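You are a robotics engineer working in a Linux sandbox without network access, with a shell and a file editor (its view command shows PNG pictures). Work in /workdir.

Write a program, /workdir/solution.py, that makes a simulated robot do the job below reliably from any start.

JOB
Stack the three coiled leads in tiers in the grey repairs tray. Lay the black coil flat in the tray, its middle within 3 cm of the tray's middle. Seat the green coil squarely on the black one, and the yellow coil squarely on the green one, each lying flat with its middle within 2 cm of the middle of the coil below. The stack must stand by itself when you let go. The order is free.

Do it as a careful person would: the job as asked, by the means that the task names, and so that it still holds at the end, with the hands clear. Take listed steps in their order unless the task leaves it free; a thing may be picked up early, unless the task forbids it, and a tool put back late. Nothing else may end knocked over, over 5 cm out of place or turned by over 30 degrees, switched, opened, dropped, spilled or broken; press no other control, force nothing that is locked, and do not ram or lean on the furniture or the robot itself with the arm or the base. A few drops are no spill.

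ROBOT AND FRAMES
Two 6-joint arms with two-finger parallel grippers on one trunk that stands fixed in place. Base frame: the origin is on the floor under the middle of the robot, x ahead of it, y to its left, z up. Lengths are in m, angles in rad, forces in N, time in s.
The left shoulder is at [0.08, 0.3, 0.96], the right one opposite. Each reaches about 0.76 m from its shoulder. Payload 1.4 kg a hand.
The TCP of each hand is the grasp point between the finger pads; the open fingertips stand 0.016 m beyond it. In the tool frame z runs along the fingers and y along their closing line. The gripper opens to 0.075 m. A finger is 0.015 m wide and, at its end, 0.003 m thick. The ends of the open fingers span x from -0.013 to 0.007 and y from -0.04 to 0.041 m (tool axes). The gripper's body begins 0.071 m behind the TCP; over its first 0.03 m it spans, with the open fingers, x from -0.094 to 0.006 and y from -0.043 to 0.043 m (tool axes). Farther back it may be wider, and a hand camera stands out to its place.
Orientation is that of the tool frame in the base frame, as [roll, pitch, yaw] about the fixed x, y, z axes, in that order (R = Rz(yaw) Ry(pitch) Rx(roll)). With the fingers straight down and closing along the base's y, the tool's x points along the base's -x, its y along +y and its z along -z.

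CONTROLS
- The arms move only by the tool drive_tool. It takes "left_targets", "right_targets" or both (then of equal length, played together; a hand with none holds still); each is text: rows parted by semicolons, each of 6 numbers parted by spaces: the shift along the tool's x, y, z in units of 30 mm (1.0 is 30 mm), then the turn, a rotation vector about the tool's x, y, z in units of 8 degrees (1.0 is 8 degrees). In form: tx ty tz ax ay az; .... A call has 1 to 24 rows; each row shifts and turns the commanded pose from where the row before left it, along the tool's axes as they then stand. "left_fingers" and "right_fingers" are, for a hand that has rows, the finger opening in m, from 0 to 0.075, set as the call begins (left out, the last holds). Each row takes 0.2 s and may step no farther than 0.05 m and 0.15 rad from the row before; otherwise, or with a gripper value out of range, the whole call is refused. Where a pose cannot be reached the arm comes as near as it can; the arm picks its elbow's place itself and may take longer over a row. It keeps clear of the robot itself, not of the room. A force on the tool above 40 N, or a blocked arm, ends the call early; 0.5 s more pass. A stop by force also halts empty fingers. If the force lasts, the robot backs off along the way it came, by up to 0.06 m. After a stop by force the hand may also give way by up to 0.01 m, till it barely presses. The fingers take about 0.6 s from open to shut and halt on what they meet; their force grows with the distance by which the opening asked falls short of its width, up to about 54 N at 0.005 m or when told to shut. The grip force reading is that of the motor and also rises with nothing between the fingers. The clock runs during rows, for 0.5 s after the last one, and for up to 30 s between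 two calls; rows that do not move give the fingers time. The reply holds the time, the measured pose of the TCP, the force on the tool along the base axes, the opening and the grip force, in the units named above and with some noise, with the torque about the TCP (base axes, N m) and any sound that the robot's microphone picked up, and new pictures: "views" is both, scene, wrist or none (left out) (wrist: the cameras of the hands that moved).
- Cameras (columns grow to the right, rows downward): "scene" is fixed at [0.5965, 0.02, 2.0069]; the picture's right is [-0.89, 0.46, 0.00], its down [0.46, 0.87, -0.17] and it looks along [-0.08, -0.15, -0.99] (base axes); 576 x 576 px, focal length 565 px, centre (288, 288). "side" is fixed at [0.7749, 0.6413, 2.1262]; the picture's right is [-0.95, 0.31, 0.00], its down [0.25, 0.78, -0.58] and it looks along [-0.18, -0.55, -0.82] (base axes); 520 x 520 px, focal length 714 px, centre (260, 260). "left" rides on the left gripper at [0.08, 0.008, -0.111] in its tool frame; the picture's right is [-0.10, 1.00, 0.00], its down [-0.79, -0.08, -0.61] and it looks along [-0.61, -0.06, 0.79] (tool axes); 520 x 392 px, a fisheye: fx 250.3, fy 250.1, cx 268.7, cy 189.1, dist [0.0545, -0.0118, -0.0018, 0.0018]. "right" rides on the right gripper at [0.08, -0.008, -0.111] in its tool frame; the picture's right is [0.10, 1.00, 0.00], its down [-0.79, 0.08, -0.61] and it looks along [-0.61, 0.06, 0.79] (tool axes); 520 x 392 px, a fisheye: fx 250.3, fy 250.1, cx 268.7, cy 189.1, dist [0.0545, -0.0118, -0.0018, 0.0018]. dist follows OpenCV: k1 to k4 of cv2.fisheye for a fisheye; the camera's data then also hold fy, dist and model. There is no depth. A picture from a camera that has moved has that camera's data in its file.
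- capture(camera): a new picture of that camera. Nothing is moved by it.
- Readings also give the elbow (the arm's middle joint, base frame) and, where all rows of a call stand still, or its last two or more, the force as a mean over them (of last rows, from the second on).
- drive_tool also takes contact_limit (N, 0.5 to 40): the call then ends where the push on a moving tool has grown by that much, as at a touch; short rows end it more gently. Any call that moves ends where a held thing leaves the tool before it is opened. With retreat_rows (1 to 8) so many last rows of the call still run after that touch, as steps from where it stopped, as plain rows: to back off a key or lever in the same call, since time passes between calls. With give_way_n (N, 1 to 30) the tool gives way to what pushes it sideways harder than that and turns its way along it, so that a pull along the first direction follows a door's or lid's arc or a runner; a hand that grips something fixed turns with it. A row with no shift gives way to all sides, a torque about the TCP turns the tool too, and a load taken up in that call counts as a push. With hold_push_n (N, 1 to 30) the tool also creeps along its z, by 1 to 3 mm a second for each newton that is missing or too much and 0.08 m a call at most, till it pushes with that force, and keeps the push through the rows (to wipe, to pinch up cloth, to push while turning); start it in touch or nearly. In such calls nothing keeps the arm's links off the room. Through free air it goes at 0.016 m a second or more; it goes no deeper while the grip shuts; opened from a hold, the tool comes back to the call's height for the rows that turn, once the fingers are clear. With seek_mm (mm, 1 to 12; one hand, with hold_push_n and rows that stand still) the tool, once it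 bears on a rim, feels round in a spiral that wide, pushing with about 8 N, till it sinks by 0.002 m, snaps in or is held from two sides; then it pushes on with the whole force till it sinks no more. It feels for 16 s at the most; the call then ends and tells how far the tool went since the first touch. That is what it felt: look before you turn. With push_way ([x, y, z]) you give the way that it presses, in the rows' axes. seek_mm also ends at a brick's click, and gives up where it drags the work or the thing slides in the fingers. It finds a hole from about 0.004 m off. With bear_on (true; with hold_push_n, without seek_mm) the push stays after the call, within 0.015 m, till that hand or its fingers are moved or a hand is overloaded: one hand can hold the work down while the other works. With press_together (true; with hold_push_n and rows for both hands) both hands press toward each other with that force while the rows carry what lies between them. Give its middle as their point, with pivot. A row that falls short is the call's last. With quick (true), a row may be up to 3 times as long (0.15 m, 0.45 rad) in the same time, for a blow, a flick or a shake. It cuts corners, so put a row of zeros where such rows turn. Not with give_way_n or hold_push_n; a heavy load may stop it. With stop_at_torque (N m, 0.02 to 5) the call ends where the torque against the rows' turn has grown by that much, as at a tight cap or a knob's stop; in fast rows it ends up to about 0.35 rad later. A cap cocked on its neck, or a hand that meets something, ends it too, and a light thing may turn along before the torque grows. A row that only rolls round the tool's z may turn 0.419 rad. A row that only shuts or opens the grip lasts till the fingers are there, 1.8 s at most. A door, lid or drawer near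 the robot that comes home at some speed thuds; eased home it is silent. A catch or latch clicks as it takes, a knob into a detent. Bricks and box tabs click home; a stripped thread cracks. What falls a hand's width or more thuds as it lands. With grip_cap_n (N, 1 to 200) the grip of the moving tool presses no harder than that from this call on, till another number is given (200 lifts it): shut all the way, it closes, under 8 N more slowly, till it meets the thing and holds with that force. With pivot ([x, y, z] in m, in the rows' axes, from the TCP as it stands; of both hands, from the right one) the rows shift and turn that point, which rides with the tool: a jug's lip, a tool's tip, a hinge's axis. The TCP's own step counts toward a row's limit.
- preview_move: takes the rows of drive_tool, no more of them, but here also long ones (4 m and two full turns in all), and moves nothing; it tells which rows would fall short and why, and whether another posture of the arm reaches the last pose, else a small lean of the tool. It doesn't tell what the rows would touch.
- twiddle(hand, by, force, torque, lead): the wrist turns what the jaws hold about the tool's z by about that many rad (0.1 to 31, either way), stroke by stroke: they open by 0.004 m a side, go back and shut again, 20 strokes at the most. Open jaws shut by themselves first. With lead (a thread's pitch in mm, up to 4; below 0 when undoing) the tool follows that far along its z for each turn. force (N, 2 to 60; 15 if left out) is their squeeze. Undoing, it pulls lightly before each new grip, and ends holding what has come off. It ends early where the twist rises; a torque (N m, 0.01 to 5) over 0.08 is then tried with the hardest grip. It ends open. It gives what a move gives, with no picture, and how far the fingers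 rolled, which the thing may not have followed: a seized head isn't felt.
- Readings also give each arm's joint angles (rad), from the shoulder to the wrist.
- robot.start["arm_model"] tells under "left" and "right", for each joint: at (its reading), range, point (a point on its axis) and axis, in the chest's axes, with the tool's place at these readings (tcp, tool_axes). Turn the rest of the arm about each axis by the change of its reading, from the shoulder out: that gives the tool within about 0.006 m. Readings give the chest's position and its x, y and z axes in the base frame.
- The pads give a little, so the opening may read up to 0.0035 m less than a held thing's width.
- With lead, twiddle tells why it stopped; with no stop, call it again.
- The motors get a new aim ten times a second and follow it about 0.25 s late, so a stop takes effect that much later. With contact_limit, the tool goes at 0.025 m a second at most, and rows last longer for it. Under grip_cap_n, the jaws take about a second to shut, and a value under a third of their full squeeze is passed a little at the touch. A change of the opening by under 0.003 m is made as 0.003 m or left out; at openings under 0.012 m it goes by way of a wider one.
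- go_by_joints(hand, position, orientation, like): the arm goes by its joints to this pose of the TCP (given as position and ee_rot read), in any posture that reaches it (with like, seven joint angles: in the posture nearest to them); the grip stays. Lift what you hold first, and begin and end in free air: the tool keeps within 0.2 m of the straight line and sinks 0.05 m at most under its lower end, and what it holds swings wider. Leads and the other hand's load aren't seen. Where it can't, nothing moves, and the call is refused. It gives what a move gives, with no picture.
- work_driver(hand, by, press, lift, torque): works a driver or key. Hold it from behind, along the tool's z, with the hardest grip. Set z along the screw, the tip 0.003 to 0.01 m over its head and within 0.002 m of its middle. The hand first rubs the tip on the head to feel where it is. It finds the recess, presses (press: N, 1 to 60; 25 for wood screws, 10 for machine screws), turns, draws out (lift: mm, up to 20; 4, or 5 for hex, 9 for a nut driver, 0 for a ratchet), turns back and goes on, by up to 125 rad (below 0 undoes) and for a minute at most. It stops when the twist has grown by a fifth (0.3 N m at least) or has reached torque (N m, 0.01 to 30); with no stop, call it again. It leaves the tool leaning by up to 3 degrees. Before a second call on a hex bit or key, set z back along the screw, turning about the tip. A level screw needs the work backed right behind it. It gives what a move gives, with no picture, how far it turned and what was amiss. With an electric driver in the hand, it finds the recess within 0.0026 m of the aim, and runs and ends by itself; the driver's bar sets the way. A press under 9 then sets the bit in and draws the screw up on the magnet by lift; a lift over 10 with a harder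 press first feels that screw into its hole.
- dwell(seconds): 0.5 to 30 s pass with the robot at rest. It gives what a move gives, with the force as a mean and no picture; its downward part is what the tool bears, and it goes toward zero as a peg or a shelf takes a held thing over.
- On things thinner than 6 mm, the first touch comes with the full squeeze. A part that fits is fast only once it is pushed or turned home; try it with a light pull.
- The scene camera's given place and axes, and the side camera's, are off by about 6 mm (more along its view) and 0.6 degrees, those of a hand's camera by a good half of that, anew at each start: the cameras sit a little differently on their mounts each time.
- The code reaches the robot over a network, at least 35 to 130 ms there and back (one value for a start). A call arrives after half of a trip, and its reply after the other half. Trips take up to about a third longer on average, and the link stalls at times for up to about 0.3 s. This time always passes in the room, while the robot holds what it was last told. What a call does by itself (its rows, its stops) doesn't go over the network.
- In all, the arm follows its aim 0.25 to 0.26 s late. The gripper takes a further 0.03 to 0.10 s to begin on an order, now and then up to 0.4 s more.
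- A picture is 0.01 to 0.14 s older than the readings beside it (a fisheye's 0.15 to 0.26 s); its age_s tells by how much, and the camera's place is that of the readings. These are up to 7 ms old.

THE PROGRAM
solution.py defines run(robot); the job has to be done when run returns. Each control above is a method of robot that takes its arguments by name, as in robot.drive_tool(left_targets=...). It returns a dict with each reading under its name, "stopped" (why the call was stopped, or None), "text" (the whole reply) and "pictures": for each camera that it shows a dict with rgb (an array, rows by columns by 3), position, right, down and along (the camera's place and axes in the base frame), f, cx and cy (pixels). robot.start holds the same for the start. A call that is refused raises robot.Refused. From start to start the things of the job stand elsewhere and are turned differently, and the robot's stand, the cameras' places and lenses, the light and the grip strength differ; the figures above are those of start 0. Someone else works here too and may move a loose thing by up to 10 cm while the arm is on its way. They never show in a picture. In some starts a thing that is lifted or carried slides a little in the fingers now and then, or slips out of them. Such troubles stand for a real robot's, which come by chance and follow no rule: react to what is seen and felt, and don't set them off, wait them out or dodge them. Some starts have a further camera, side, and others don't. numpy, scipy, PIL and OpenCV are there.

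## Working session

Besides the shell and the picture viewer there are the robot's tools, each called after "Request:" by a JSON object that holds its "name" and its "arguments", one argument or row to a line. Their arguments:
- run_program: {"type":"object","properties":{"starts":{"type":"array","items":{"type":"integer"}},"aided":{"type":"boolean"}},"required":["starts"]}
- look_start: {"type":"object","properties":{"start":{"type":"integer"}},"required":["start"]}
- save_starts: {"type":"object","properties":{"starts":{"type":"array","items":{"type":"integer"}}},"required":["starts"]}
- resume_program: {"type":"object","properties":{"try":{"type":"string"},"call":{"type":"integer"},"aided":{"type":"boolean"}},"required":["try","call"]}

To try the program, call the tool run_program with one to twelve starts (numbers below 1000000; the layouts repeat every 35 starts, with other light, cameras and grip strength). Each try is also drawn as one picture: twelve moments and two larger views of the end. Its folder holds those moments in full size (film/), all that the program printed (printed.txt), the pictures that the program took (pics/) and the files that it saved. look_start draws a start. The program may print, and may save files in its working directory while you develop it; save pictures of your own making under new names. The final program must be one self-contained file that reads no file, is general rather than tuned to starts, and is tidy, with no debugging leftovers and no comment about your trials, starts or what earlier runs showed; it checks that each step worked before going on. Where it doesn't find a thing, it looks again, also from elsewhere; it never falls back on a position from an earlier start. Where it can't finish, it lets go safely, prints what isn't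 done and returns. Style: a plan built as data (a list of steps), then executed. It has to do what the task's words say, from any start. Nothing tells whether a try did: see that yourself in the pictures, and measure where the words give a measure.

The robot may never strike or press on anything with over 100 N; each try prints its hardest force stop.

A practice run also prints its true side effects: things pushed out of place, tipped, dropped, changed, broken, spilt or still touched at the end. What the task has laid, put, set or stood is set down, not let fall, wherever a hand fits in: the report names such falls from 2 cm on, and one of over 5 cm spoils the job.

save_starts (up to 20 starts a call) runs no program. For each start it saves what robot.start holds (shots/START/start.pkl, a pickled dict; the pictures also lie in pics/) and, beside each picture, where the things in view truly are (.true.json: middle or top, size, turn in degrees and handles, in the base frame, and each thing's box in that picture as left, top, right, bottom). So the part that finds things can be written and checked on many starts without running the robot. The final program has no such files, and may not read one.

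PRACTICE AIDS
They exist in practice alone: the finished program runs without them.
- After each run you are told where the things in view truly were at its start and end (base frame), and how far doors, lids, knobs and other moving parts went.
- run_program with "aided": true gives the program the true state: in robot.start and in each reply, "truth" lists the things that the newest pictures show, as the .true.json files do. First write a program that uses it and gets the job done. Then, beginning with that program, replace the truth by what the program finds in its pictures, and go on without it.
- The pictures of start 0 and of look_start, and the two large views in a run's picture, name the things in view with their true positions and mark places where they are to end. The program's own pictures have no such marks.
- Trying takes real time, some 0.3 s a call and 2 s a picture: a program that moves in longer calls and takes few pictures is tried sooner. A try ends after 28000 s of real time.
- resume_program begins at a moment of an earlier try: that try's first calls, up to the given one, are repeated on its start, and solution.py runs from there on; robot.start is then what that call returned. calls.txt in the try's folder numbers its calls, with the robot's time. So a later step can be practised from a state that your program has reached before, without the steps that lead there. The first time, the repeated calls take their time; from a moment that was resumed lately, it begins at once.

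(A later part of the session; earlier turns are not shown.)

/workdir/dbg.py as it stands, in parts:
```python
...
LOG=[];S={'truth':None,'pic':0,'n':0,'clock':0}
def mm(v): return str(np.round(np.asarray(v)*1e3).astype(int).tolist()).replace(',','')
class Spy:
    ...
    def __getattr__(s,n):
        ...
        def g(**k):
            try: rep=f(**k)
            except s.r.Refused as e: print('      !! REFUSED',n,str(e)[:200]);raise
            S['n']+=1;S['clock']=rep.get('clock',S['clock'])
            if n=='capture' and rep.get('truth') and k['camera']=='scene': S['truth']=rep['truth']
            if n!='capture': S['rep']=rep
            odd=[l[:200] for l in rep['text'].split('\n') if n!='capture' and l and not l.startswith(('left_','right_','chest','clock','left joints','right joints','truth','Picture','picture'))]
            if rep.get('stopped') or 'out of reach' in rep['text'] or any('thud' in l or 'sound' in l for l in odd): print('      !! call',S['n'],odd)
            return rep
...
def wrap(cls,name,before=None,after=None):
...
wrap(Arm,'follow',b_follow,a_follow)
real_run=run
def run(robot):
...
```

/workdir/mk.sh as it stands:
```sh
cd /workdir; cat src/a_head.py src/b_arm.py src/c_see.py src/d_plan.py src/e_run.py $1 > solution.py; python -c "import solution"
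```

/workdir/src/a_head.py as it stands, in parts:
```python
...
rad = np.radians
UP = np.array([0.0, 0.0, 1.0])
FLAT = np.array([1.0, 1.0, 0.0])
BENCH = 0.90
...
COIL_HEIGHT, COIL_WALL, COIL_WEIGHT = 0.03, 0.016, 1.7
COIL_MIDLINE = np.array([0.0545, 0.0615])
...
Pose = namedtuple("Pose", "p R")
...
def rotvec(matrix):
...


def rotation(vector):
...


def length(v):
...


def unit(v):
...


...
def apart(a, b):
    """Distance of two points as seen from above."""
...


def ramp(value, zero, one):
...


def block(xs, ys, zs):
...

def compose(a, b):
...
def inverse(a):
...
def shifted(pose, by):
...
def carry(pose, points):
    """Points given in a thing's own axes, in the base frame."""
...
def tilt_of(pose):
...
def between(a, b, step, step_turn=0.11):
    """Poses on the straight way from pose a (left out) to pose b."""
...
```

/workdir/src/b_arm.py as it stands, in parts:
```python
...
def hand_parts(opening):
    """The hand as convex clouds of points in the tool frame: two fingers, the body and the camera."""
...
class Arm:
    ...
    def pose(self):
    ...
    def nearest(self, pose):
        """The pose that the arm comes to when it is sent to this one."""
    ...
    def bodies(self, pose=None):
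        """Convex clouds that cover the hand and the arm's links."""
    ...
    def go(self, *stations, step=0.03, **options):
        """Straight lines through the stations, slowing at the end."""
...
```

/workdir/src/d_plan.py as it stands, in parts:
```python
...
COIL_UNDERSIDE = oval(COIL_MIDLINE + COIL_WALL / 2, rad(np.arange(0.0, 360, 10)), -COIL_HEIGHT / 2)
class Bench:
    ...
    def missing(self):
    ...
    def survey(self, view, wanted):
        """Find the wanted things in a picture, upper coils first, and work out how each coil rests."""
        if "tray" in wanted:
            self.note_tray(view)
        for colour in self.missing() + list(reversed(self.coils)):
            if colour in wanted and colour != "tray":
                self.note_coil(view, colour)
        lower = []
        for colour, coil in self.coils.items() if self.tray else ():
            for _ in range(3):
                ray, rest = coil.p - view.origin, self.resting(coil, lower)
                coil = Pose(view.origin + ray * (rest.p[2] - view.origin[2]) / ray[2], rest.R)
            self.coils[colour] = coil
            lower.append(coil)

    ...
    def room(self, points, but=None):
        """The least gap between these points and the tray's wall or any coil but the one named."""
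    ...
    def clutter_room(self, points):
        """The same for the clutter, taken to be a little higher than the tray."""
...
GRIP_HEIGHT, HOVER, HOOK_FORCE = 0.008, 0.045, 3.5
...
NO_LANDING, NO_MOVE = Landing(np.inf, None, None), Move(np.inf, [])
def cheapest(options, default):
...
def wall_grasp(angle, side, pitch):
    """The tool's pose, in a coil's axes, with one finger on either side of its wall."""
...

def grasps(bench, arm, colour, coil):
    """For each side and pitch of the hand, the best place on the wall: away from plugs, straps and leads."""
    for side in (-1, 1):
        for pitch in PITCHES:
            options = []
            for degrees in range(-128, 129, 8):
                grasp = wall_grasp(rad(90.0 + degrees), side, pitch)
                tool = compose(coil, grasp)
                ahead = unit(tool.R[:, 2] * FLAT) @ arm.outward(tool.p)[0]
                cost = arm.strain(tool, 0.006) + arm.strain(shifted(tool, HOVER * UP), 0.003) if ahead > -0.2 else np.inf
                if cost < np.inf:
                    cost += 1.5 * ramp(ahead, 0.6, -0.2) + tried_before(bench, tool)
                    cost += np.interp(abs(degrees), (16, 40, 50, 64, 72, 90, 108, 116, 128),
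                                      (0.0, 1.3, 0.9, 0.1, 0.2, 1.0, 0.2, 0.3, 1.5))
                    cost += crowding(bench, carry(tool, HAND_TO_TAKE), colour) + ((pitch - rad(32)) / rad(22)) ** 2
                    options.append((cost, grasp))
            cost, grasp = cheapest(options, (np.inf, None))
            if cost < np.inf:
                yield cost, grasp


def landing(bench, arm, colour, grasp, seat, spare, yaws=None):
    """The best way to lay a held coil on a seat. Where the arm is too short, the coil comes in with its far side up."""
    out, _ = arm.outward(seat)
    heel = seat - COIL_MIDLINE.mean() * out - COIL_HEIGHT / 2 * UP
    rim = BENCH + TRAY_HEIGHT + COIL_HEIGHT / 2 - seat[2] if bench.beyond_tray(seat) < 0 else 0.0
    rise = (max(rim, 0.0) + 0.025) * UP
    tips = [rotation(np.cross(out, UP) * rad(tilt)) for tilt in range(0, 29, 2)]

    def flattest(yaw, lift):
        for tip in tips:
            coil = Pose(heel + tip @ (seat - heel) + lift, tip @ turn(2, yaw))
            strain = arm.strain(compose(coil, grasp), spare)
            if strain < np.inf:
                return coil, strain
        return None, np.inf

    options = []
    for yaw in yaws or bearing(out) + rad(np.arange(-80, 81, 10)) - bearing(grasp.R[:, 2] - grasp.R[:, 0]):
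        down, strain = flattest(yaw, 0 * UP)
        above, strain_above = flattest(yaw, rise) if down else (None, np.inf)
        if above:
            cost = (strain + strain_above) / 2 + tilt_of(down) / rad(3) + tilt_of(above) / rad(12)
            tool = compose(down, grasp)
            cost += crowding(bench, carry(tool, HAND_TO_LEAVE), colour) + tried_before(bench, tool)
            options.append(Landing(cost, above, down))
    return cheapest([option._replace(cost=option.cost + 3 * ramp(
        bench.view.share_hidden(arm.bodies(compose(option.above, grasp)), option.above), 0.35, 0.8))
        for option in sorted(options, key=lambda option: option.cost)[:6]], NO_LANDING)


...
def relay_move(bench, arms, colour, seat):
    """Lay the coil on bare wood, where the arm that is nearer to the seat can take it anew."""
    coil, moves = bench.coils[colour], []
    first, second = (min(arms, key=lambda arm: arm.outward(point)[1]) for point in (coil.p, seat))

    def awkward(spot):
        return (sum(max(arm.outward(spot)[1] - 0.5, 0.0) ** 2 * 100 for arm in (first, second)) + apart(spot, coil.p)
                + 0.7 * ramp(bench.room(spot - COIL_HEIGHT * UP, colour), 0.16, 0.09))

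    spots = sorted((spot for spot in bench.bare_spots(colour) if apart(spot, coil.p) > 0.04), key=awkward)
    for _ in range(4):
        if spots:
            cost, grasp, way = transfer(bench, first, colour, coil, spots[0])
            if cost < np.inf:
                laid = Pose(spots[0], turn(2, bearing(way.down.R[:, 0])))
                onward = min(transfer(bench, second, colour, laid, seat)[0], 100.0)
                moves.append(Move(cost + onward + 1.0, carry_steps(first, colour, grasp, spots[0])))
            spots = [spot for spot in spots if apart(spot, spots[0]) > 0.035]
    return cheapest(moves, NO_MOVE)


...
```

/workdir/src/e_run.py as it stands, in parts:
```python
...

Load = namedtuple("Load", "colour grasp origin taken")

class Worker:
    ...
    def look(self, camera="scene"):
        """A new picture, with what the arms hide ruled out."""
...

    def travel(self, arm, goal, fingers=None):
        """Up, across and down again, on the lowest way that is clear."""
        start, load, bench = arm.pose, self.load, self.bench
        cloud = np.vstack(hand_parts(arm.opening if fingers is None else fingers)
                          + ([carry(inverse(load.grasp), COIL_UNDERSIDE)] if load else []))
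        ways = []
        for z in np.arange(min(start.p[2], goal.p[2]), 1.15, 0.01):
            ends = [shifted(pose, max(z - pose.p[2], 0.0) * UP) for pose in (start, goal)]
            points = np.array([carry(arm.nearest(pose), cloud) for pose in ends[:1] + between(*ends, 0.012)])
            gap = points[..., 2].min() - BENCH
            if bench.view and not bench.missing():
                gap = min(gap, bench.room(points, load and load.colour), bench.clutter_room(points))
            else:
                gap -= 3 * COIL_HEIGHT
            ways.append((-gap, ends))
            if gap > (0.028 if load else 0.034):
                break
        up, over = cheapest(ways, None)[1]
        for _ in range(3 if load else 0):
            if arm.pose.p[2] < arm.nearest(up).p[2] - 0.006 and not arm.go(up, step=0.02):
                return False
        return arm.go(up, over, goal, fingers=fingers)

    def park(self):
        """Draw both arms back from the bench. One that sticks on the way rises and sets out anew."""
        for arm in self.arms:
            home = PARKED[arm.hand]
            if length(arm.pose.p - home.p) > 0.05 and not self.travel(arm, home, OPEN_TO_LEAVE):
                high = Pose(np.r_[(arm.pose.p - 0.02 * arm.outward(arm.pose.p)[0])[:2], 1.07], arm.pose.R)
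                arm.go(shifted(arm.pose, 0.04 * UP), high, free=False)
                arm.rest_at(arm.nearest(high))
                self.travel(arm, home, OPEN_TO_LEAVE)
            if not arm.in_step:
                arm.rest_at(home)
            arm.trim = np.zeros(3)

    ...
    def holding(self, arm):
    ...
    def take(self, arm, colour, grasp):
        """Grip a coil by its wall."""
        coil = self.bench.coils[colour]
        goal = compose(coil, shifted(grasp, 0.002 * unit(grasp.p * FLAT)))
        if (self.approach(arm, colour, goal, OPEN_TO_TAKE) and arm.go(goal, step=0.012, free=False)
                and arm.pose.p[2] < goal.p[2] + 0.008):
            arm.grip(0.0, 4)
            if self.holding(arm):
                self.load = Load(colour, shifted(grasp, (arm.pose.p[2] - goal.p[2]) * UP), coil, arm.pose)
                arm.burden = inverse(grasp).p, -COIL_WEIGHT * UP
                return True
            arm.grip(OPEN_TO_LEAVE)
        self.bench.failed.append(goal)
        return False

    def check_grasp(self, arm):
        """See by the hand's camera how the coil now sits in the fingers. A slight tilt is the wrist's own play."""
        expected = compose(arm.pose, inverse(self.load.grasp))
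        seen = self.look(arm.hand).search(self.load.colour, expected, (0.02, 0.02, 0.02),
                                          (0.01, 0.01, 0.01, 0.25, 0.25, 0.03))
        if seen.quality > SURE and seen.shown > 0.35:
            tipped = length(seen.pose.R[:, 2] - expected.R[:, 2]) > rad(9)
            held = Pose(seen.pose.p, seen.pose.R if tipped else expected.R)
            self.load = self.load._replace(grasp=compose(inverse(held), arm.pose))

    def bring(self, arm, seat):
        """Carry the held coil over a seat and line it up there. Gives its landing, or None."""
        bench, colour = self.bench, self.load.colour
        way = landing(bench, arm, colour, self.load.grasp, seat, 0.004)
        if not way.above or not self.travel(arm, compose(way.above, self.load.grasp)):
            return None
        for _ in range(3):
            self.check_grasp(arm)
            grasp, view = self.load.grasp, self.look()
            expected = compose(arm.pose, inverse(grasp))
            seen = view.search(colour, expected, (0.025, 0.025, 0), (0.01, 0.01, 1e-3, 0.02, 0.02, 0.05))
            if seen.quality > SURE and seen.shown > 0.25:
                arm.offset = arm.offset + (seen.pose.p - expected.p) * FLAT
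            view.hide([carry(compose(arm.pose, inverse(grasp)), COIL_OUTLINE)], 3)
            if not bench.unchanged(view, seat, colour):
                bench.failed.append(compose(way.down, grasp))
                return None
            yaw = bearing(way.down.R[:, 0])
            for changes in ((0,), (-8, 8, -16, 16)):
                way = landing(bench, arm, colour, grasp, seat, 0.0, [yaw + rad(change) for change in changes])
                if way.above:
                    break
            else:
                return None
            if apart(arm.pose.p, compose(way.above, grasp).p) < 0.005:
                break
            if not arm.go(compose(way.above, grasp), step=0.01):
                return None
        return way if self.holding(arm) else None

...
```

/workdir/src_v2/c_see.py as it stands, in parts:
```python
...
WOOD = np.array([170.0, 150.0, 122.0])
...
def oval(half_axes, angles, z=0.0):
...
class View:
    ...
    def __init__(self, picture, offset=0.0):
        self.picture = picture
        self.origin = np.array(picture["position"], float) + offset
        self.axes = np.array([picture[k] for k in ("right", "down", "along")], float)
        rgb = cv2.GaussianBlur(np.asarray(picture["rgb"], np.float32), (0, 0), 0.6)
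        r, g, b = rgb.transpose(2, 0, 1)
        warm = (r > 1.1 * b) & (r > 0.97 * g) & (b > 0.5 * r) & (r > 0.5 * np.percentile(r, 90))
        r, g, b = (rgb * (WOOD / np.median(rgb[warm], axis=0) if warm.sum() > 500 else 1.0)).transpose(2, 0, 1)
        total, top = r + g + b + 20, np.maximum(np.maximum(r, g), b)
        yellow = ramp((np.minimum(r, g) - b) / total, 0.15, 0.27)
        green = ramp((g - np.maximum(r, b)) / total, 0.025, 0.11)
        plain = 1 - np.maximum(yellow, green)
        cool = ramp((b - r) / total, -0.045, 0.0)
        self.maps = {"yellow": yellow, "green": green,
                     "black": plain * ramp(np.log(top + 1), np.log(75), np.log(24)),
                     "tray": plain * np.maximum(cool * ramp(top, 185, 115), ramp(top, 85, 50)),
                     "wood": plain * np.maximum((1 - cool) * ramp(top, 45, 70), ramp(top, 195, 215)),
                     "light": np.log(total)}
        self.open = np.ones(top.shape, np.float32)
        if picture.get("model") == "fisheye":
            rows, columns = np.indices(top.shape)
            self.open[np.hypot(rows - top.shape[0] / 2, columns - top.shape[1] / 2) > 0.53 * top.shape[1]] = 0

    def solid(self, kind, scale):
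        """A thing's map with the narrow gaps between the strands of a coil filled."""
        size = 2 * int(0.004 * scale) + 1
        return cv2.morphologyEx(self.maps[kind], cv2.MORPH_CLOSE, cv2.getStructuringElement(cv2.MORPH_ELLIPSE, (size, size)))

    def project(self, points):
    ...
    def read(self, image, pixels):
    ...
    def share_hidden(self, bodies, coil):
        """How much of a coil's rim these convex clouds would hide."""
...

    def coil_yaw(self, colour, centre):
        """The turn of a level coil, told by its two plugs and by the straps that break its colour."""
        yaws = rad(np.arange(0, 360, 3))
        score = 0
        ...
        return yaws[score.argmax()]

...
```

View /workdir/v/t.png

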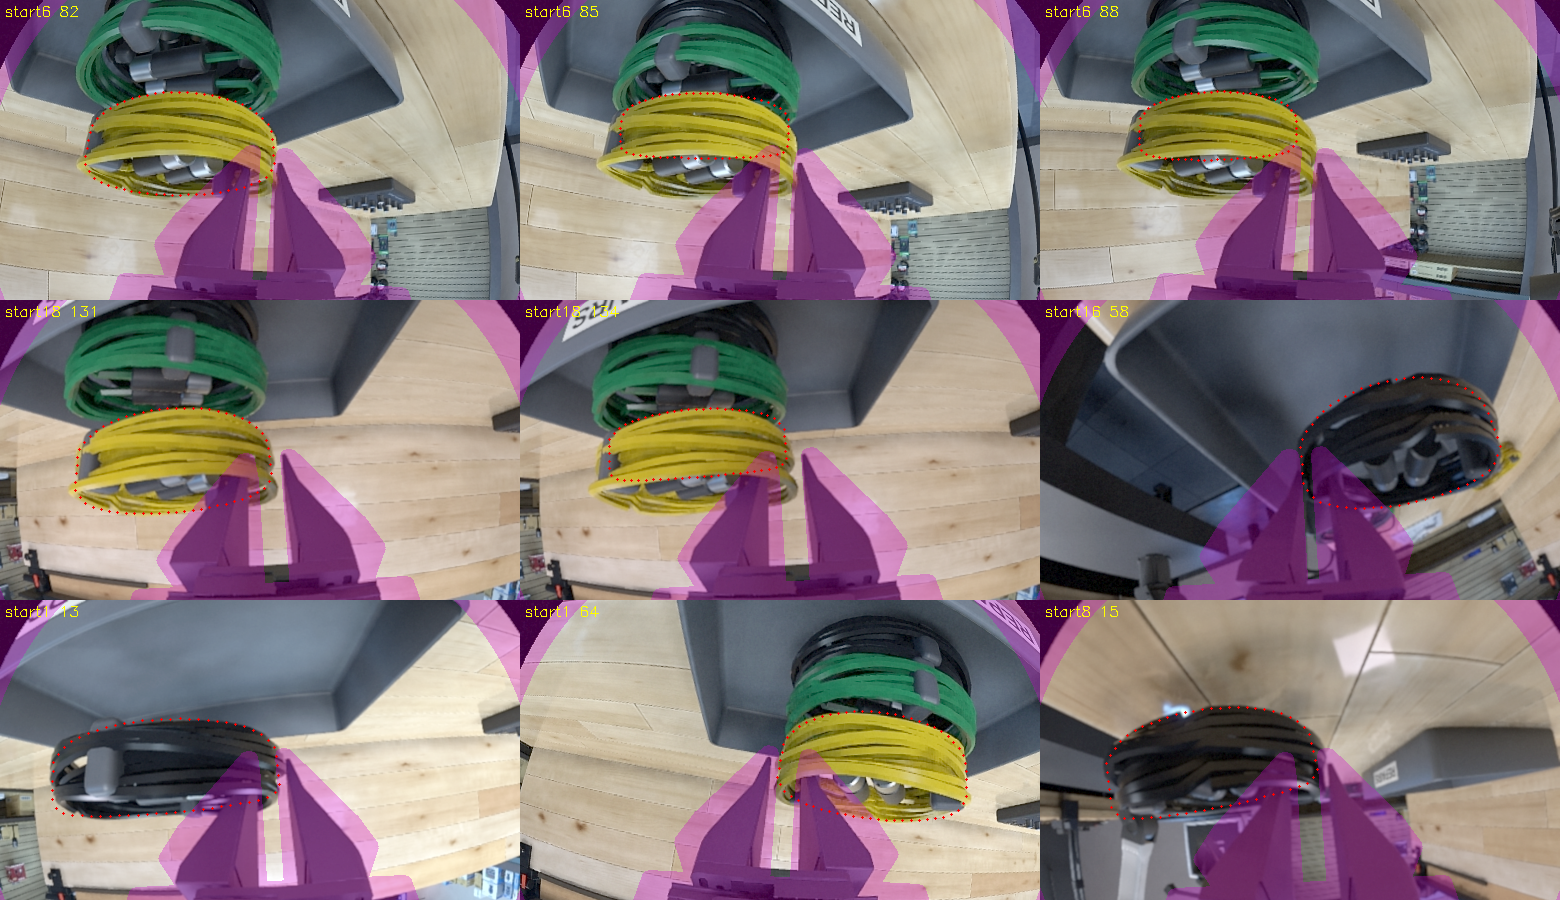

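```bash
cd /workdir; python - <<'EOF'
def sub(f,a,b):
    s=open(f).read(); assert s.count(a)==1,(f,a,s.count(a)); open(f,'w').write(s.replace(a,b))
f='src/c_see.py'
sub(f,'''        r, g, b = (rgb * (WOOD / np.median(rgb[warm], axis=0) if warm.sum() > 500 else 1.0)).transpose(2, 0, 1)
''','''        self.rgb = rgb * (WOOD / np.median(rgb[warm], axis=0) if warm.sum() > 500 else 1.0)
        r, g, b = self.rgb.transpose(2, 0, 1)
''')
sub(f,'''    def coil_yaw(self''','''    def shades(self, pixels):
        return np.stack([self.read(np.log(cv2.GaussianBlur(self.rgb[..., k], (0, 0), 1.5) + 10), pixels)
                         for k in range(3)], -1)

    def marks(self, colour, coil):
        """Points on the side of a coil that faces the camera, and their shades in this picture."""
        angles = rad(np.arange(0.0, 360, 4))
        points = np.vstack([oval(COIL_MIDLINE + 0.003, angles, z) for z in np.arange(-0.02, 0.021, 0.0025)])
        points = points[np.sum(points * FLAT * (carry(inverse(coil), self.origin) - points), 1) > 0.001]
        pixels = self.project(carry(coil, points))
        own = self.read(self.solid(colour, 1000) * self.open, pixels) > 0.5
        return points[own], self.shades(pixels)[own]

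    def trace(self, marks, poses):
        """For each pose of a coil, how badly its marks match this picture."""
        points, shades = marks
        pixels = self.project(np.array([carry(pose, points) for pose in poses]))
        change = self.shades(pixels) - shades
        change -= np.clip(np.median(change, axis=(1, 2), keepdims=True), -0.3, 0.3)
        return np.minimum(np.abs(change).mean(2), 0.5).mean(1)

    def coil_yaw(self''')
sub(f,'''        return cv2.morphologyEx(self.maps[kind], cv2.MORPH_CLOSE, cv2.getStructuringElement(cv2.MORPH_ELLIPSE, (size, size)))
''','''        brush = cv2.getStructuringElement(cv2.MORPH_ELLIPSE, (size, size))
        return cv2.morphologyEx(self.maps[kind], cv2.MORPH_CLOSE, brush)
''')
f='src/d_plan.py'
sub(f,'''def grasps(bench''','''def slid(grasp, sag, swing, drop):
    """A grasp after the coil has sagged and swung about the fingers and dropped between them."""
    out = unit(grasp.p * FLAT)
    R = rotation(sag * np.cross(out, UP) + swing * out)
    return compose(inverse(Pose(grasp.p - R @ grasp.p - drop * UP, R)), grasp)


def grasps(bench''')
sub(f,'''option._replace(cost=option.cost + 3 * ramp(
        bench.view.share_hidden(arm.bodies(compose(option.above, grasp)), option.above), 0.35, 0.8))
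        for option in sorted(options, key=lambda option: option.cost)[:6]], NO_LANDING)''','''way._replace(cost=way.cost + np.interp(
        bench.view.share_hidden(arm.bodies(compose(way.above, grasp)), way.above), (0.35, 0.6, 0.75), (0, 1.5, 8)))
        for way in sorted(options, key=lambda way: way.cost)[:8]], NO_LANDING)''')
f='src/e_run.py'
sub(f,'"colour grasp origin taken"','"colour grasp marks origin taken offset"')
s=open(f).read()
a=s.index('    def travel(self');b=s.index('    def park(self')
s=s[:a]+'''    def route(self, arm, goal, fingers=None):
        """The two upper corners of the lowest clear way to a goal. It leaves room for a held coil to sag."""
        start, load, bench = arm.pose, self.load, self.bench
        grasps_to_allow = [load.grasp, slid(load.grasp, rad(18), 0.0, 0.0)] if load else []
        cloud = np.vstack(hand_parts(arm.opening if fingers is None else fingers)
                          + [carry(inverse(grasp), COIL_UNDERSIDE) for grasp in grasps_to_allow])
        ways = []
        for z in np.arange(min(start.p[2], goal.p[2]), 1.15, 0.01):
            ends = [shifted(pose, max(z - pose.p[2], 0.0) * UP) for pose in (start, goal)]
            points = np.array([carry(arm.nearest(pose), cloud) for pose in ends[:1] + between(*ends, 0.012)])
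            gap = points[..., 2].min() - BENCH
            if bench.view and not bench.missing():
                gap = min(gap, bench.room(points, load and load.colour), bench.clutter_room(points))
            else:
                gap -= 3 * COIL_HEIGHT
            ways.append((-gap, ends))
            if gap > (0.024 if load else 0.034):
                break
        return cheapest(ways, None)[1]

    def travel(self, arm, goal, fingers=None):
        """Take the empty hand up, across and down to a goal."""
        return arm.go(*self.route(arm, goal, fingers), goal, fingers=fingers)

    def ferry(self, arm, goal):
        """Lift the held coil until it is seen to hang clear, and take it across to above a goal."""
        for _ in range(4):
            up, over = self.route(arm, goal)
            if arm.pose.p[2] > arm.nearest(up).p[2] - 0.006:
                break
            if not arm.go(up, step=0.02):
                return False
            self.check_grasp(arm)
        return arm.go(up, over)

'''+s[b:]
a=s.index('    def check_grasp(self');b=s.index('    def bring(self')
s=s[:a]+'''    def check_grasp(self, arm):
        """See by the hand's camera whether the coil has slid in the fingers, and follow it if so."""
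        load, view = self.load, self.look(arm.hand)
        slides = block(rad(np.arange(-12, 37, 2)), rad(np.arange(-24, 25, 2)), (0.0, 0.003, 0.006))
        options = [load.grasp] + [slid(load.grasp, *slide) for slide in slides]
        misfit = view.trace(load.marks, [compose(arm.pose, inverse(grasp)) for grasp in options])
        if misfit.min() < 0.75 * misfit[0]:
            self.load = load._replace(grasp=options[misfit.argmin()])

'''+s[b:]
open(f,'w').write(s)
sub(f,'''                self.load = Load(colour, shifted(grasp, (arm.pose.p[2] - goal.p[2]) * UP), coil, arm.pose)
''','''                grasp = shifted(grasp, (arm.pose.p[2] - goal.p[2]) * UP)
                marks = self.look(arm.hand).marks(colour, compose(arm.pose, inverse(grasp)))
                self.load = Load(colour, grasp, marks, coil, arm.pose, arm.offset)
''')
sub(f,'not self.travel(arm, compose(way.above, self.load.grasp))','not self.ferry(arm, compose(way.above, self.load.grasp))')
sub(f,'''        for _ in range(3):
            self.check_grasp(arm)''','''        for _ in range(4):
            self.check_grasp(arm)''')
sub(f,'(0.025, 0.025, 0)','(0.035, 0.035, 0)')
sub(f,'''            if apart(arm.pose.p, compose(way.above, grasp).p) < 0.005:
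                break
            if not arm.go(compose(way.above, grasp), step=0.01):
''','''            miss = compose(way.above, grasp).p - arm.pose.p
            if length(miss * [1, 1, 0.3]) < 0.005:
                break
            if not arm.go(compose(way.above, grasp), step=0.015):
''')
sub(f,'''        if self.holding(arm):
            self.travel(arm, shifted(load.taken, HOVER * UP))
''','''        arm.offset = load.offset
        if self.holding(arm):
            self.ferry(arm, shifted(load.taken, HOVER * UP))
''')
s=open('dbg.py').read()
s=s.replace("real_run=run","""def picof(v): return dict({k:x for k,x in v.picture.items() if k!='rgb'},png=cv2.imencode('.png',np.ascontiguousarray(v.picture['rgb']))[1]),v.origin,np.packbits(v.open<.5)
def a_marks(v,r,c,coil): LOG.append(('marks',S['n'],*picof(v),c,tuple(coil),S['wtruth']));print('    marks',len(r[0]))
wrap(View,'marks',after=a_marks)
def a_trace(v,r,marks,poses): S['trace']=(v,r,poses)
wrap(View,'trace',after=a_trace)
def b_check(w,arm): S['g']=w.load.grasp
def a_check(w,_,arm):
    v,r,poses=S['trace'];a,b=poses[0],poses[r.argmin()]
    ts=[t for t in S['wtruth'] or [] if t['name']=='coiled lead' and 'centre' in t];t=min(ts,key=lambda t:length(np.array(t['centre'])-a.p)) if ts else {}
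    print('    hold@%d'%S['n'],'misfit %.3f -> %.3f'%(r[0],r.min()),'turn %.0f'%np.degrees(length(rotvec(a.R.T@b.R))),mm(b.p-a.p),'SLID' if w.load.grasp is not S['g'] else '','tilt %.0f'%np.degrees(tilt_of(compose(arm.pose,inverse(w.load.grasp)))),'true',t.get('tilt'),t and mm(t['centre'][2]-compose(arm.pose,inverse(w.load.grasp)).p[2]),'w',arm.opening)
    LOG.append(('trace',S['n'],*picof(v),tuple(arm.pose),tuple(S['g']),t))
wrap(Worker,'check_grasp',b_check,a_check)
real_run=run""").replace("            if n!='capture': S['rep']=rep","            if n=='capture': S['wtruth']=rep.get('truth')\n            if n!='capture': S['rep']=rep")
open('dbg.py','w').write(s)
EOF
sh mk.sh dbg.py; python - <<'EOF'
exec(open('/workdir/lib.py').read())
g=wall_grasp(rad(90),1,rad(35))
for a in ((.3,0,0),(0,.3,0),(0,0,.005)):
    c=compose(g,inverse(slid(g,*a)));print(a,c.p,c.R[:,2])
t=time.time();x=[compose(g,inverse(slid(g,*s))) for s in block(rad(np.arange(-12, 37, 2)), rad(np.arange(-24, 25, 2)), (0.0, 0.003, 0.006))];print(len(x),time.time()-t)
EOF
python t6.py '[28,10,17,18,4,8]'
```

```text
(0.3, 0, 0) [ 0.      0.0051 -0.0178] [-0.     -0.2955  0.9553]
(0, 0.3, 0) [-0.0024  0.      0.0004] [ 0.2955 -0.      0.9553]
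(0, 0, 0.005) [ 0.     0.    -0.005] [-0.  0.  1.]
1875 0.05179095268249512
28 y0.62 L p42 t0/0 c0.4 | L p42 t0/0 c5.5 | R p47 t10/14 c8.6 1s
10 y0.70 L p26 t0/0 c0.2 | L p47 t0/0 c3.3 | drawr g52 roll-55 120mm gap18 low20, R p47 t0/0 c2.4 1s
17 y0.74 viaL p35 t0/0 c11.2, L p42 t16/22 c9.9 | R p47 t16/20 c8.6 | drawr g61 roll75 120mm gap52 low21, drawr g46 roll0 90mm gap140 low20, R p47 t16/18 c8.4 5s
18 y0.75 L p47 t0/6 c1.6 | viaR p47 t0/0 c7.3, L p47 t2/6 c3.7 | drawr g64 roll75 120mm gap82 low20, drawr g46 roll0 102mm gap174 low20, viaR p42 t0/0 c5.3, L p47 t4/6 c3.8 4s
 4 y0.72 L p47 t0/0 c2.2 | R p47 t2/6 c6.2 | drawr g58 roll55 120mm gap68 low20, R p47 t6/8 c6.0 2s
 8 y0.73 viaL p47 t0/0 c4.0, R p47 t0/2 c1.4 | R p47 t0/4 c3.1 | drawr g61 roll-55 120mm gap20 low13, R p47 t0/4 c3.8 2s
```

Request:
{"name": "run_program", "arguments": {
  "starts": [10,16,17,18,20,28],
  "aided": true
}}

```text
start 10: the program ran to its end; ended at 146 s after 96 calls; force stops 0; side effects: none; picture: runs/018_start10/film.png
truly, at the start (base frame, m): coiled lead middle [0.515, 0.331, 0.915], turned 81.0 degrees; repairs tray top [0.52, 0.091, 0.904], turned -90.0 degrees; coiled lead middle [0.434, -0.165, 0.915], turned 23.0 degrees; coiled lead middle [0.732, -0.053, 0.915], turned 107.0 degrees; case lid middle [0.132, -0.567, 1.06], turned to 0.0 degrees (shut 0.0, open 88.0); offcut of cable middle [0.388, -0.453, 0.883]; foil pack middle [0.21, -0.655, 0.715], turned -80.0 degrees; channel four level knob middle [0.603, 0.61, 0.944], turned to 110.0 degrees (shut 0.0, open 270.0); manual middle [0.566, -0.62, 0.904], turned -76.0 degrees; channel three level knob middle [0.603, 0.66, 0.944], turned to 160.0 degrees (shut 0.0, open 270.0); remote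 control middle [0.576, -0.65, 0.915], turned -20.0 degrees; channel four bass knob middle [0.646, 0.61, 0.944], turned to 70.0 degrees (shut 0.0, open 270.0); channel two level knob middle [0.603, 0.71, 0.944], turned to 135.0 degrees (shut 0.0, open 270.0); channel three bass knob middle [0.646, 0.66, 0.944], turned to 110.0 degrees (shut 0.0, open 270.0)
truly, at the end (base frame, m): coiled lead middle [0.529, 0.09, 0.919], turned 79.0 degrees; repairs tray top [0.527, 0.087, 0.904], turned -90.0 degrees; coiled lead middle [0.532, 0.092, 0.95], turned 53.0 degrees; coiled lead middle [0.528, 0.092, 0.98], turned 103.0 degrees; offcut of cable middle [0.388, -0.453, 0.883]; case lid middle [0.132, -0.567, 1.06], turned to 0.0 degrees (shut 0.0, open 88.0); repairs tray middle [0.527, 0.087, 0.925], turned -90.0 degrees; microphone case middle [0.149, -0.646, 1.074], turned -168.0 degrees
truly, parts that move: case lid turns from 0 (shut) to 88 (open) degrees: 0 at the start, 0 to 0 on the way, 0 at the end; channel four level knob turns from 0 (shut) to 270 (open) degrees: 110 at the start, 110 to 110 on the way, 110 at the end; channel three level knob turns from 0 (shut) to 270 (open) degrees: 160 at the start, 160 to 160 on the way, 160 at the end; channel four bass knob turns from 0 (shut) to 270 (open) degrees: 70 at the start, 70 to 70 on the way, 70 at the end; channel two level knob turns from 0 (shut) to 270 (open) degrees: 135 at the start, 135 to 135 on the way, 135 at the end; channel three bass knob turns from 0 (shut) to 270 (open) degrees: 110 at the start, 110 to 110 on the way, 110 at the end; channel four treble knob turns from 0 (shut) to 270 (open) degrees: 135 at the start, 135 to 135 on the way, 135 at the end; channel four input slides from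 0 (shut) to 0 (open) mm: -0 at the start, -0 to -0 on the way, -0 at the end

start 16: the program ran to its end; ended at 153 s after 97 calls; force stops 0; side effects: none; picture: runs/018_start16/film.png
truly, at the start (base frame, m): coiled lead middle [0.46, 0.23, 0.915], turned -29.0 degrees; repairs tray top [0.494, -0.1, 0.904], turned -90.0 degrees; coiled lead middle [0.447, -0.337, 0.915], turned -103.0 degrees; coiled lead middle [0.747, -0.409, 0.915], turned -160.0 degrees; offcut of cable middle [0.438, -0.553, 0.883]; channel four level knob middle [0.577, 0.419, 0.944], turned to 110.0 degrees (shut 0.0, open 270.0); channel three level knob middle [0.577, 0.469, 0.944], turned to 160.0 degrees (shut 0.0, open 270.0); channel four bass knob middle [0.62, 0.419, 0.944], turned to 70.0 degrees (shut 0.0, open 270.0); repairs tray middle [0.494, -0.1, 0.925], turned -90.0 degrees; channel two level knob middle [0.577, 0.519, 0.944], turned to 135.0 degrees (shut 0.0, open 270.0); case lid middle [0.182, -0.667, 1.06], turned to 0.0 degrees (shut 0.0, open 88.0); channel three bass knob middle [0.62, 0.469, 0.944], turned to 110.0 degrees (shut 0.0, open 270.0); channel four treble knob middle [0.663, 0.419, 0.944], turned to 135.0 degrees (shut 0.0, open 270.0); small mixer middle [0.639, 0.494, 0.917], turned -90.0 degrees; channel one level knob middle [0.577, 0.569, 0.944], turned to 70.0 degrees (shut 0.0, open 270.0); channel two bass knob middle [0.62, 0.519, 0.944], turned to 160.0 degrees (shut 0.0, open 270.0)
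truly, at the end (base frame, m): coiled lead middle [0.498, -0.101, 0.919], turned -176.0 degrees; repairs tray top [0.495, -0.1, 0.904], turned -90.0 degrees; coiled lead middle [0.497, -0.104, 0.95], turned -177.0 degrees; coiled lead middle [0.496, -0.105, 0.98], turned 171.0 degrees; repairs tray middle [0.495, -0.1, 0.925], turned -90.0 degrees; channel four level knob middle [0.577, 0.419, 0.944], turned to 110.0 degrees (shut 0.0, open 270.0); offcut of cable middle [0.438, -0.553, 0.883]; channel three level knob middle [0.577, 0.469, 0.944], turned to 160.0 degrees (shut 0.0, open 270.0); channel four bass knob middle [0.62, 0.419, 0.944], turned to 70.0 degrees (shut 0.0, open 270.0); channel two level knob middle [0.577, 0.519, 0.944], turned to 135.0 degrees (shut 0.0, open 270.0); case lid middle [0.182, -0.667, 1.06], turned to 0.0 degrees (shut 0.0, open 88.0); channel three bass knob middle [0.62, 0.469, 0.944], turned to 110.0 degrees (shut 0.0, open 270.0); channel one level knob middle [0.577, 0.569, 0.944], turned to 70.0 degrees (shut 0.0, open 270.0); rear case latch middle [0.271, -0.676, 1.174], turned to -0.0 degrees (shut 0.0, open 80.0); channel two bass knob middle [0.62, 0.519, 0.944], turned to 160.0 degrees (shut 0.0, open 270.0); channel four treble knob middle [0.663, 0.419, 0.944], turned to 135.0 degrees (shut 0.0, open 270.0)
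truly, parts that move: channel four level knob turns from 0 (shut) to 270 (open) degrees: 110 at the start, 110 to 110 on the way, 110 at the end; channel three level knob turns from 0 (shut) to 270 (open) degrees: 160 at the start, 160 to 160 on the way, 160 at the end; channel four bass knob turns from 0 (shut) to 270 (open) degrees: 70 at the start, 70 to 70 on the way, 70 at the end; channel two level knob turns from 0 (shut) to 270 (open) degrees: 135 at the start, 135 to 135 on the way, 135 at the end; case lid turns from 0 (shut) to 88 (open) degrees: 0 at the start, 0 to 0 on the way, 0 at the end; channel three bass knob turns from 0 (shut) to 270 (open) degrees: 110 at the start, 110 to 110 on the way, 110 at the end; channel four treble knob turns from 0 (shut) to 270 (open) degrees: 135 at the start, 135 to 135 on the way, 135 at the end; channel one level knob turns from 0 (shut) to 270 (open) degrees: 70 at the start, 70 to 70 on the way, 70 at the end

start 17: the program ran to its end; ended at 137 s after 88 calls; force stops 0; side effects: none; picture: runs/018_start17/film.png
truly, at the start (base frame, m): coiled lead middle [0.58, 0.335, 0.915], turned -72.0 degrees; repairs tray top [0.697, 0.0, 0.904], turned -90.0 degrees; coiled lead middle [0.499, -0.273, 0.915], turned 93.0 degrees; coiled lead middle [0.802, -0.327, 0.915], turned 80.0 degrees; case lid middle [0.132, -0.567, 1.06], turned to 0.0 degrees (shut 0.0, open 88.0); offcut of cable middle [0.388, -0.453, 0.883]; microphone case middle [0.149, -0.646, 1.074], turned -168.0 degrees; foil pack middle [0.21, -0.655, 0.715], turned -80.0 degrees; manual middle [0.566, -0.62, 0.904], turned -76.0 degrees; remote control middle [0.576, -0.65, 0.915], turned -20.0 degrees
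truly, at the end (base frame, m): coiled lead middle [0.682, 0.002, 0.919], turned -64.0 degrees; repairs tray top [0.698, 0.0, 0.904], turned -90.0 degrees; coiled lead middle [0.683, -0.002, 0.949], turned 69.0 degrees; coiled lead middle [0.68, 0.0, 0.98], turned 115.0 degrees; offcut of cable middle [0.388, -0.453, 0.883]; case lid middle [0.132, -0.567, 1.06], turned to 0.0 degrees (shut 0.0, open 88.0); microphone case middle [0.149, -0.646, 1.074], turned -168.0 degrees; foil pack middle [0.21, -0.655, 0.715], turned -80.0 degrees
truly, parts that move: case lid turns from 0 (shut) to 88 (open) degrees: 0 at the start, 0 to 0 on the way, 0 at the end; channel four level knob turns from 0 (shut) to 270 (open) degrees: 110 at the start, 110 to 110 on the way, 110 at the end; channel three level knob turns from 0 (shut) to 270 (open) degrees: 160 at the start, 160 to 160 on the way, 160 at the end; channel four bass knob turns from 0 (shut) to 270 (open) degrees: 70 at the start, 70 to 70 on the way, 70 at the end; channel three bass knob turns from 0 (shut) to 270 (open) degrees: 110 at the start, 110 to 110 on the way, 110 at the end; channel two level knob turns from 0 (shut) to 270 (open) degrees: 135 at the start, 135 to 135 on the way, 135 at the end; channel four treble knob turns from 0 (shut) to 270 (open) degrees: 135 at the start, 135 to 135 on the way, 135 at the end; channel three treble knob turns from 0 (shut) to 270 (open) degrees: 70 at the start, 70 to 70 on the way, 70 at the end

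start 18: the program ran to its end; ended at 236 s after 148 calls; force stops 0; side effects: none; picture: runs/018_start18/film.png
truly, at the start (base frame, m): coiled lead middle [0.568, 0.376, 0.915], turned -114.0 degrees; repairs tray top [0.675, 0.05, 0.904], turned -90.0 degrees; coiled lead middle [0.65, -0.193, 0.915], turned -5.0 degrees; coiled lead middle [0.833, -0.298, 0.915], turned -81.0 degrees; offcut of cable middle [0.438, -0.403, 0.883]; case lid middle [0.182, -0.517, 1.06], turned to 0.0 degrees (shut 0.0, open 88.0); foil pack middle [0.26, -0.605, 0.715], turned -80.0 degrees; rear case latch middle [0.271, -0.526, 1.174], turned to -0.0 degrees (shut 0.0, open 80.0); microphone case middle [0.199, -0.596, 1.074], turned -168.0 degrees; manual middle [0.616, -0.57, 0.904], turned -76.0 degrees; channel four level knob middle [0.758, 0.569, 0.944], turned to 110.0 degrees (shut 0.0, open 270.0); remote control middle [0.626, -0.6, 0.915], turned -20.0 degrees; front case latch middle [0.104, -0.562, 1.174], turned to -0.0 degrees (shut 0.0, open 80.0); channel three level knob middle [0.758, 0.619, 0.944], turned to 160.0 degrees (shut 0.0, open 270.0)
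truly, at the end (base frame, m): coiled lead middle [0.659, 0.043, 0.919], turned -103.0 degrees; repairs tray top [0.676, 0.049, 0.904], turned -90.0 degrees; coiled lead middle [0.655, 0.047, 0.95], turned 123.0 degrees; coiled lead middle [0.645, 0.047, 0.98], turned 72.0 degrees; case lid middle [0.182, -0.517, 1.06], turned to 0.0 degrees (shut 0.0, open 88.0); offcut of cable middle [0.438, -0.403, 0.883]; rear case latch middle [0.271, -0.526, 1.174], turned to -0.0 degrees (shut 0.0, open 80.0); microphone case middle [0.199, -0.596, 1.074], turned -168.0 degrees; front case latch middle [0.104, -0.562, 1.174], turned to -0.0 degrees (shut 0.0, open 80.0); foil pack middle [0.26, -0.605, 0.715], turned -80.0 degrees
truly, parts that move: case lid turns from 0 (shut) to 88 (open) degrees: 0 at the start, 0 to 0 on the way, 0 at the end; rear case latch turns from 0 (shut) to 80 (open) degrees: -0 at the start, -0 to -0 on the way, -0 at the end; channel four level knob turns from 0 (shut) to 270 (open) degrees: 110 at the start, 110 to 110 on the way, 110 at the end; front case latch turns from 0 (shut) to 80 (open) degrees: -0 at the start, -0 to -0 on the way, -0 at the end; channel three level knob turns from 0 (shut) to 270 (open) degrees: 160 at the start, 160 to 160 on the way, 160 at the end; channel four bass knob turns from 0 (shut) to 270 (open) degrees: 70 at the start, 70 to 70 on the way, 70 at the end; channel three bass knob turns from 0 (shut) to 270 (open) degrees: 110 at the start, 110 to 110 on the way, 110 at the end; channel two level knob turns from 0 (shut) to 270 (open) degrees: 135 at the start, 135 to 135 on the way, 135 at the end

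start 20: the program ran to its end; ended at 151 s after 97 calls; force stops 0; side effects: none; picture: runs/018_start20/film.png
truly, at the start (base frame, m): coiled lead middle [0.462, 0.27, 0.915], turned -69.0 degrees; repairs tray top [0.57, -0.084, 0.904], turned -90.0 degrees; coiled lead middle [0.481, -0.361, 0.915], turned -130.0 degrees; coiled lead middle [0.78, -0.313, 0.915], turned 73.0 degrees; offcut of cable middle [0.438, -0.603, 0.883]; repairs tray middle [0.57, -0.084, 0.925], turned -90.0 degrees; channel four level knob middle [0.653, 0.435, 0.944], turned to 110.0 degrees (shut 0.0, open 270.0); channel three level knob middle [0.653, 0.485, 0.944], turned to 160.0 degrees (shut 0.0, open 270.0); channel four bass knob middle [0.696, 0.435, 0.944], turned to 70.0 degrees (shut 0.0, open 270.0); channel two level knob middle [0.653, 0.535, 0.944], turned to 135.0 degrees (shut 0.0, open 270.0); channel three bass knob middle [0.696, 0.485, 0.944], turned to 110.0 degrees (shut 0.0, open 270.0)
truly, at the end (base frame, m): coiled lead middle [0.575, -0.086, 0.919], turned 5.0 degrees; repairs tray top [0.573, -0.087, 0.904], turned -90.0 degrees; coiled lead middle [0.575, -0.086, 0.95], turned 164.0 degrees; coiled lead middle [0.57, -0.09, 0.98], turned 89.0 degrees; offcut of cable middle [0.438, -0.603, 0.883]; repairs tray middle [0.573, -0.087, 0.925], turned -90.0 degrees; case lid middle [0.182, -0.717, 1.06], turned to 0.0 degrees (shut 0.0, open 88.0); channel four level knob middle [0.653, 0.435, 0.944], turned to 110.0 degrees (shut 0.0, open 270.0)
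truly, parts that move: channel four level knob turns from 0 (shut) to 270 (open) degrees: 110 at the start, 110 to 110 on the way, 110 at the end; channel three level knob turns from 0 (shut) to 270 (open) degrees: 160 at the start, 160 to 160 on the way, 160 at the end; channel four bass knob turns from 0 (shut) to 270 (open) degrees: 70 at the start, 70 to 70 on the way, 70 at the end; channel two level knob turns from 0 (shut) to 270 (open) degrees: 135 at the start, 135 to 135 on the way, 135 at the end; channel three bass knob turns from 0 (shut) to 270 (open) degrees: 110 at the start, 110 to 110 on the way, 110 at the end; case lid turns from 0 (shut) to 88 (open) degrees: 0 at the start, 0 to 0 on the way, 0 at the end; channel four treble knob turns from 0 (shut) to 270 (open) degrees: 135 at the start, 135 to 135 on the way, 135 at the end; channel three treble knob turns from 0 (shut) to 270 (open) degrees: 70 at the start, 70 to 70 on the way, 70 at the end

start 28: the program ran to its end; ended at 166 s after 110 calls; force stops 0; side effects: none; picture: runs/018_start28/film.png
truly, at the start (base frame, m): coiled lead middle [0.592, 0.351, 0.915], turned -87.0 degrees; repairs tray top [0.52, 0.142, 0.904], turned -90.0 degrees; coiled lead middle [0.411, -0.136, 0.915], turned 149.0 degrees; coiled lead middle [0.679, -0.23, 0.915], turned -119.0 degrees; case lid middle [0.132, -0.617, 1.06], turned to 0.0 degrees (shut 0.0, open 88.0); offcut of cable middle [0.388, -0.503, 0.883]; microphone case middle [0.149, -0.696, 1.074], turned -168.0 degrees; repairs tray middle [0.52, 0.142, 0.925], turned -90.0 degrees; front case latch middle [0.054, -0.662, 1.174], turned to -0.0 degrees (shut 0.0, open 80.0); foil pack middle [0.21,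 -0.705, 0.715], turned -80.0 degrees; manual middle [0.566, -0.67, 0.904], turned -76.0 degrees; headphones middle [0.1, -0.866, 1.074], turned -22.0 degrees; remote control middle [0.576, -0.7, 0.915], turned -20.0 degrees
truly, at the end (base frame, m): coiled lead middle [0.526, 0.142, 0.919], turned -89.0 degrees; repairs tray top [0.521, 0.141, 0.904], turned -90.0 degrees; coiled lead middle [0.517, 0.137, 0.949], turned 133.0 degrees; coiled lead middle [0.515, 0.137, 0.98], turned -76.0 degrees; offcut of cable middle [0.388, -0.503, 0.883]; case lid middle [0.132, -0.617, 1.06], turned to 0.0 degrees (shut 0.0, open 88.0); repairs tray middle [0.521, 0.141, 0.925], turned -90.0 degrees; microphone case middle [0.149, -0.696, 1.074], turned -168.0 degrees; front case latch middle [0.054, -0.662, 1.174], turned to -0.0 degrees (shut 0.0, open 80.0)
truly, parts that move: case lid turns from 0 (shut) to 88 (open) degrees: 0 at the start, 0 to 0 on the way, 0 at the end; front case latch turns from 0 (shut) to 80 (open) degrees: -0 at the start, -0 to -0 on the way, -0 at the end; channel four level knob turns from 0 (shut) to 270 (open) degrees: 110 at the start, 110 to 110 on the way, 110 at the end; channel four bass knob turns from 0 (shut) to 270 (open) degrees: 70 at the start, 70 to 70 on the way, 70 at the end; channel four treble knob turns from 0 (shut) to 270 (open) degrees: 135 at the start, 135 to 135 on the way, 135 at the end; channel four input slides from 0 (shut) to 0 (open) mm: -0 at the start, -0 to -0 on the way, -0 at the end; channel three level knob turns from 0 (shut) to 270 (open) degrees: 160 at the start, 160 to 160 on the way, 160 at the end; channel three bass knob turns from 0 (shut) to 270 (open) degrees: 110 at the start, 110 to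 110 on the way, 110 at the end
```

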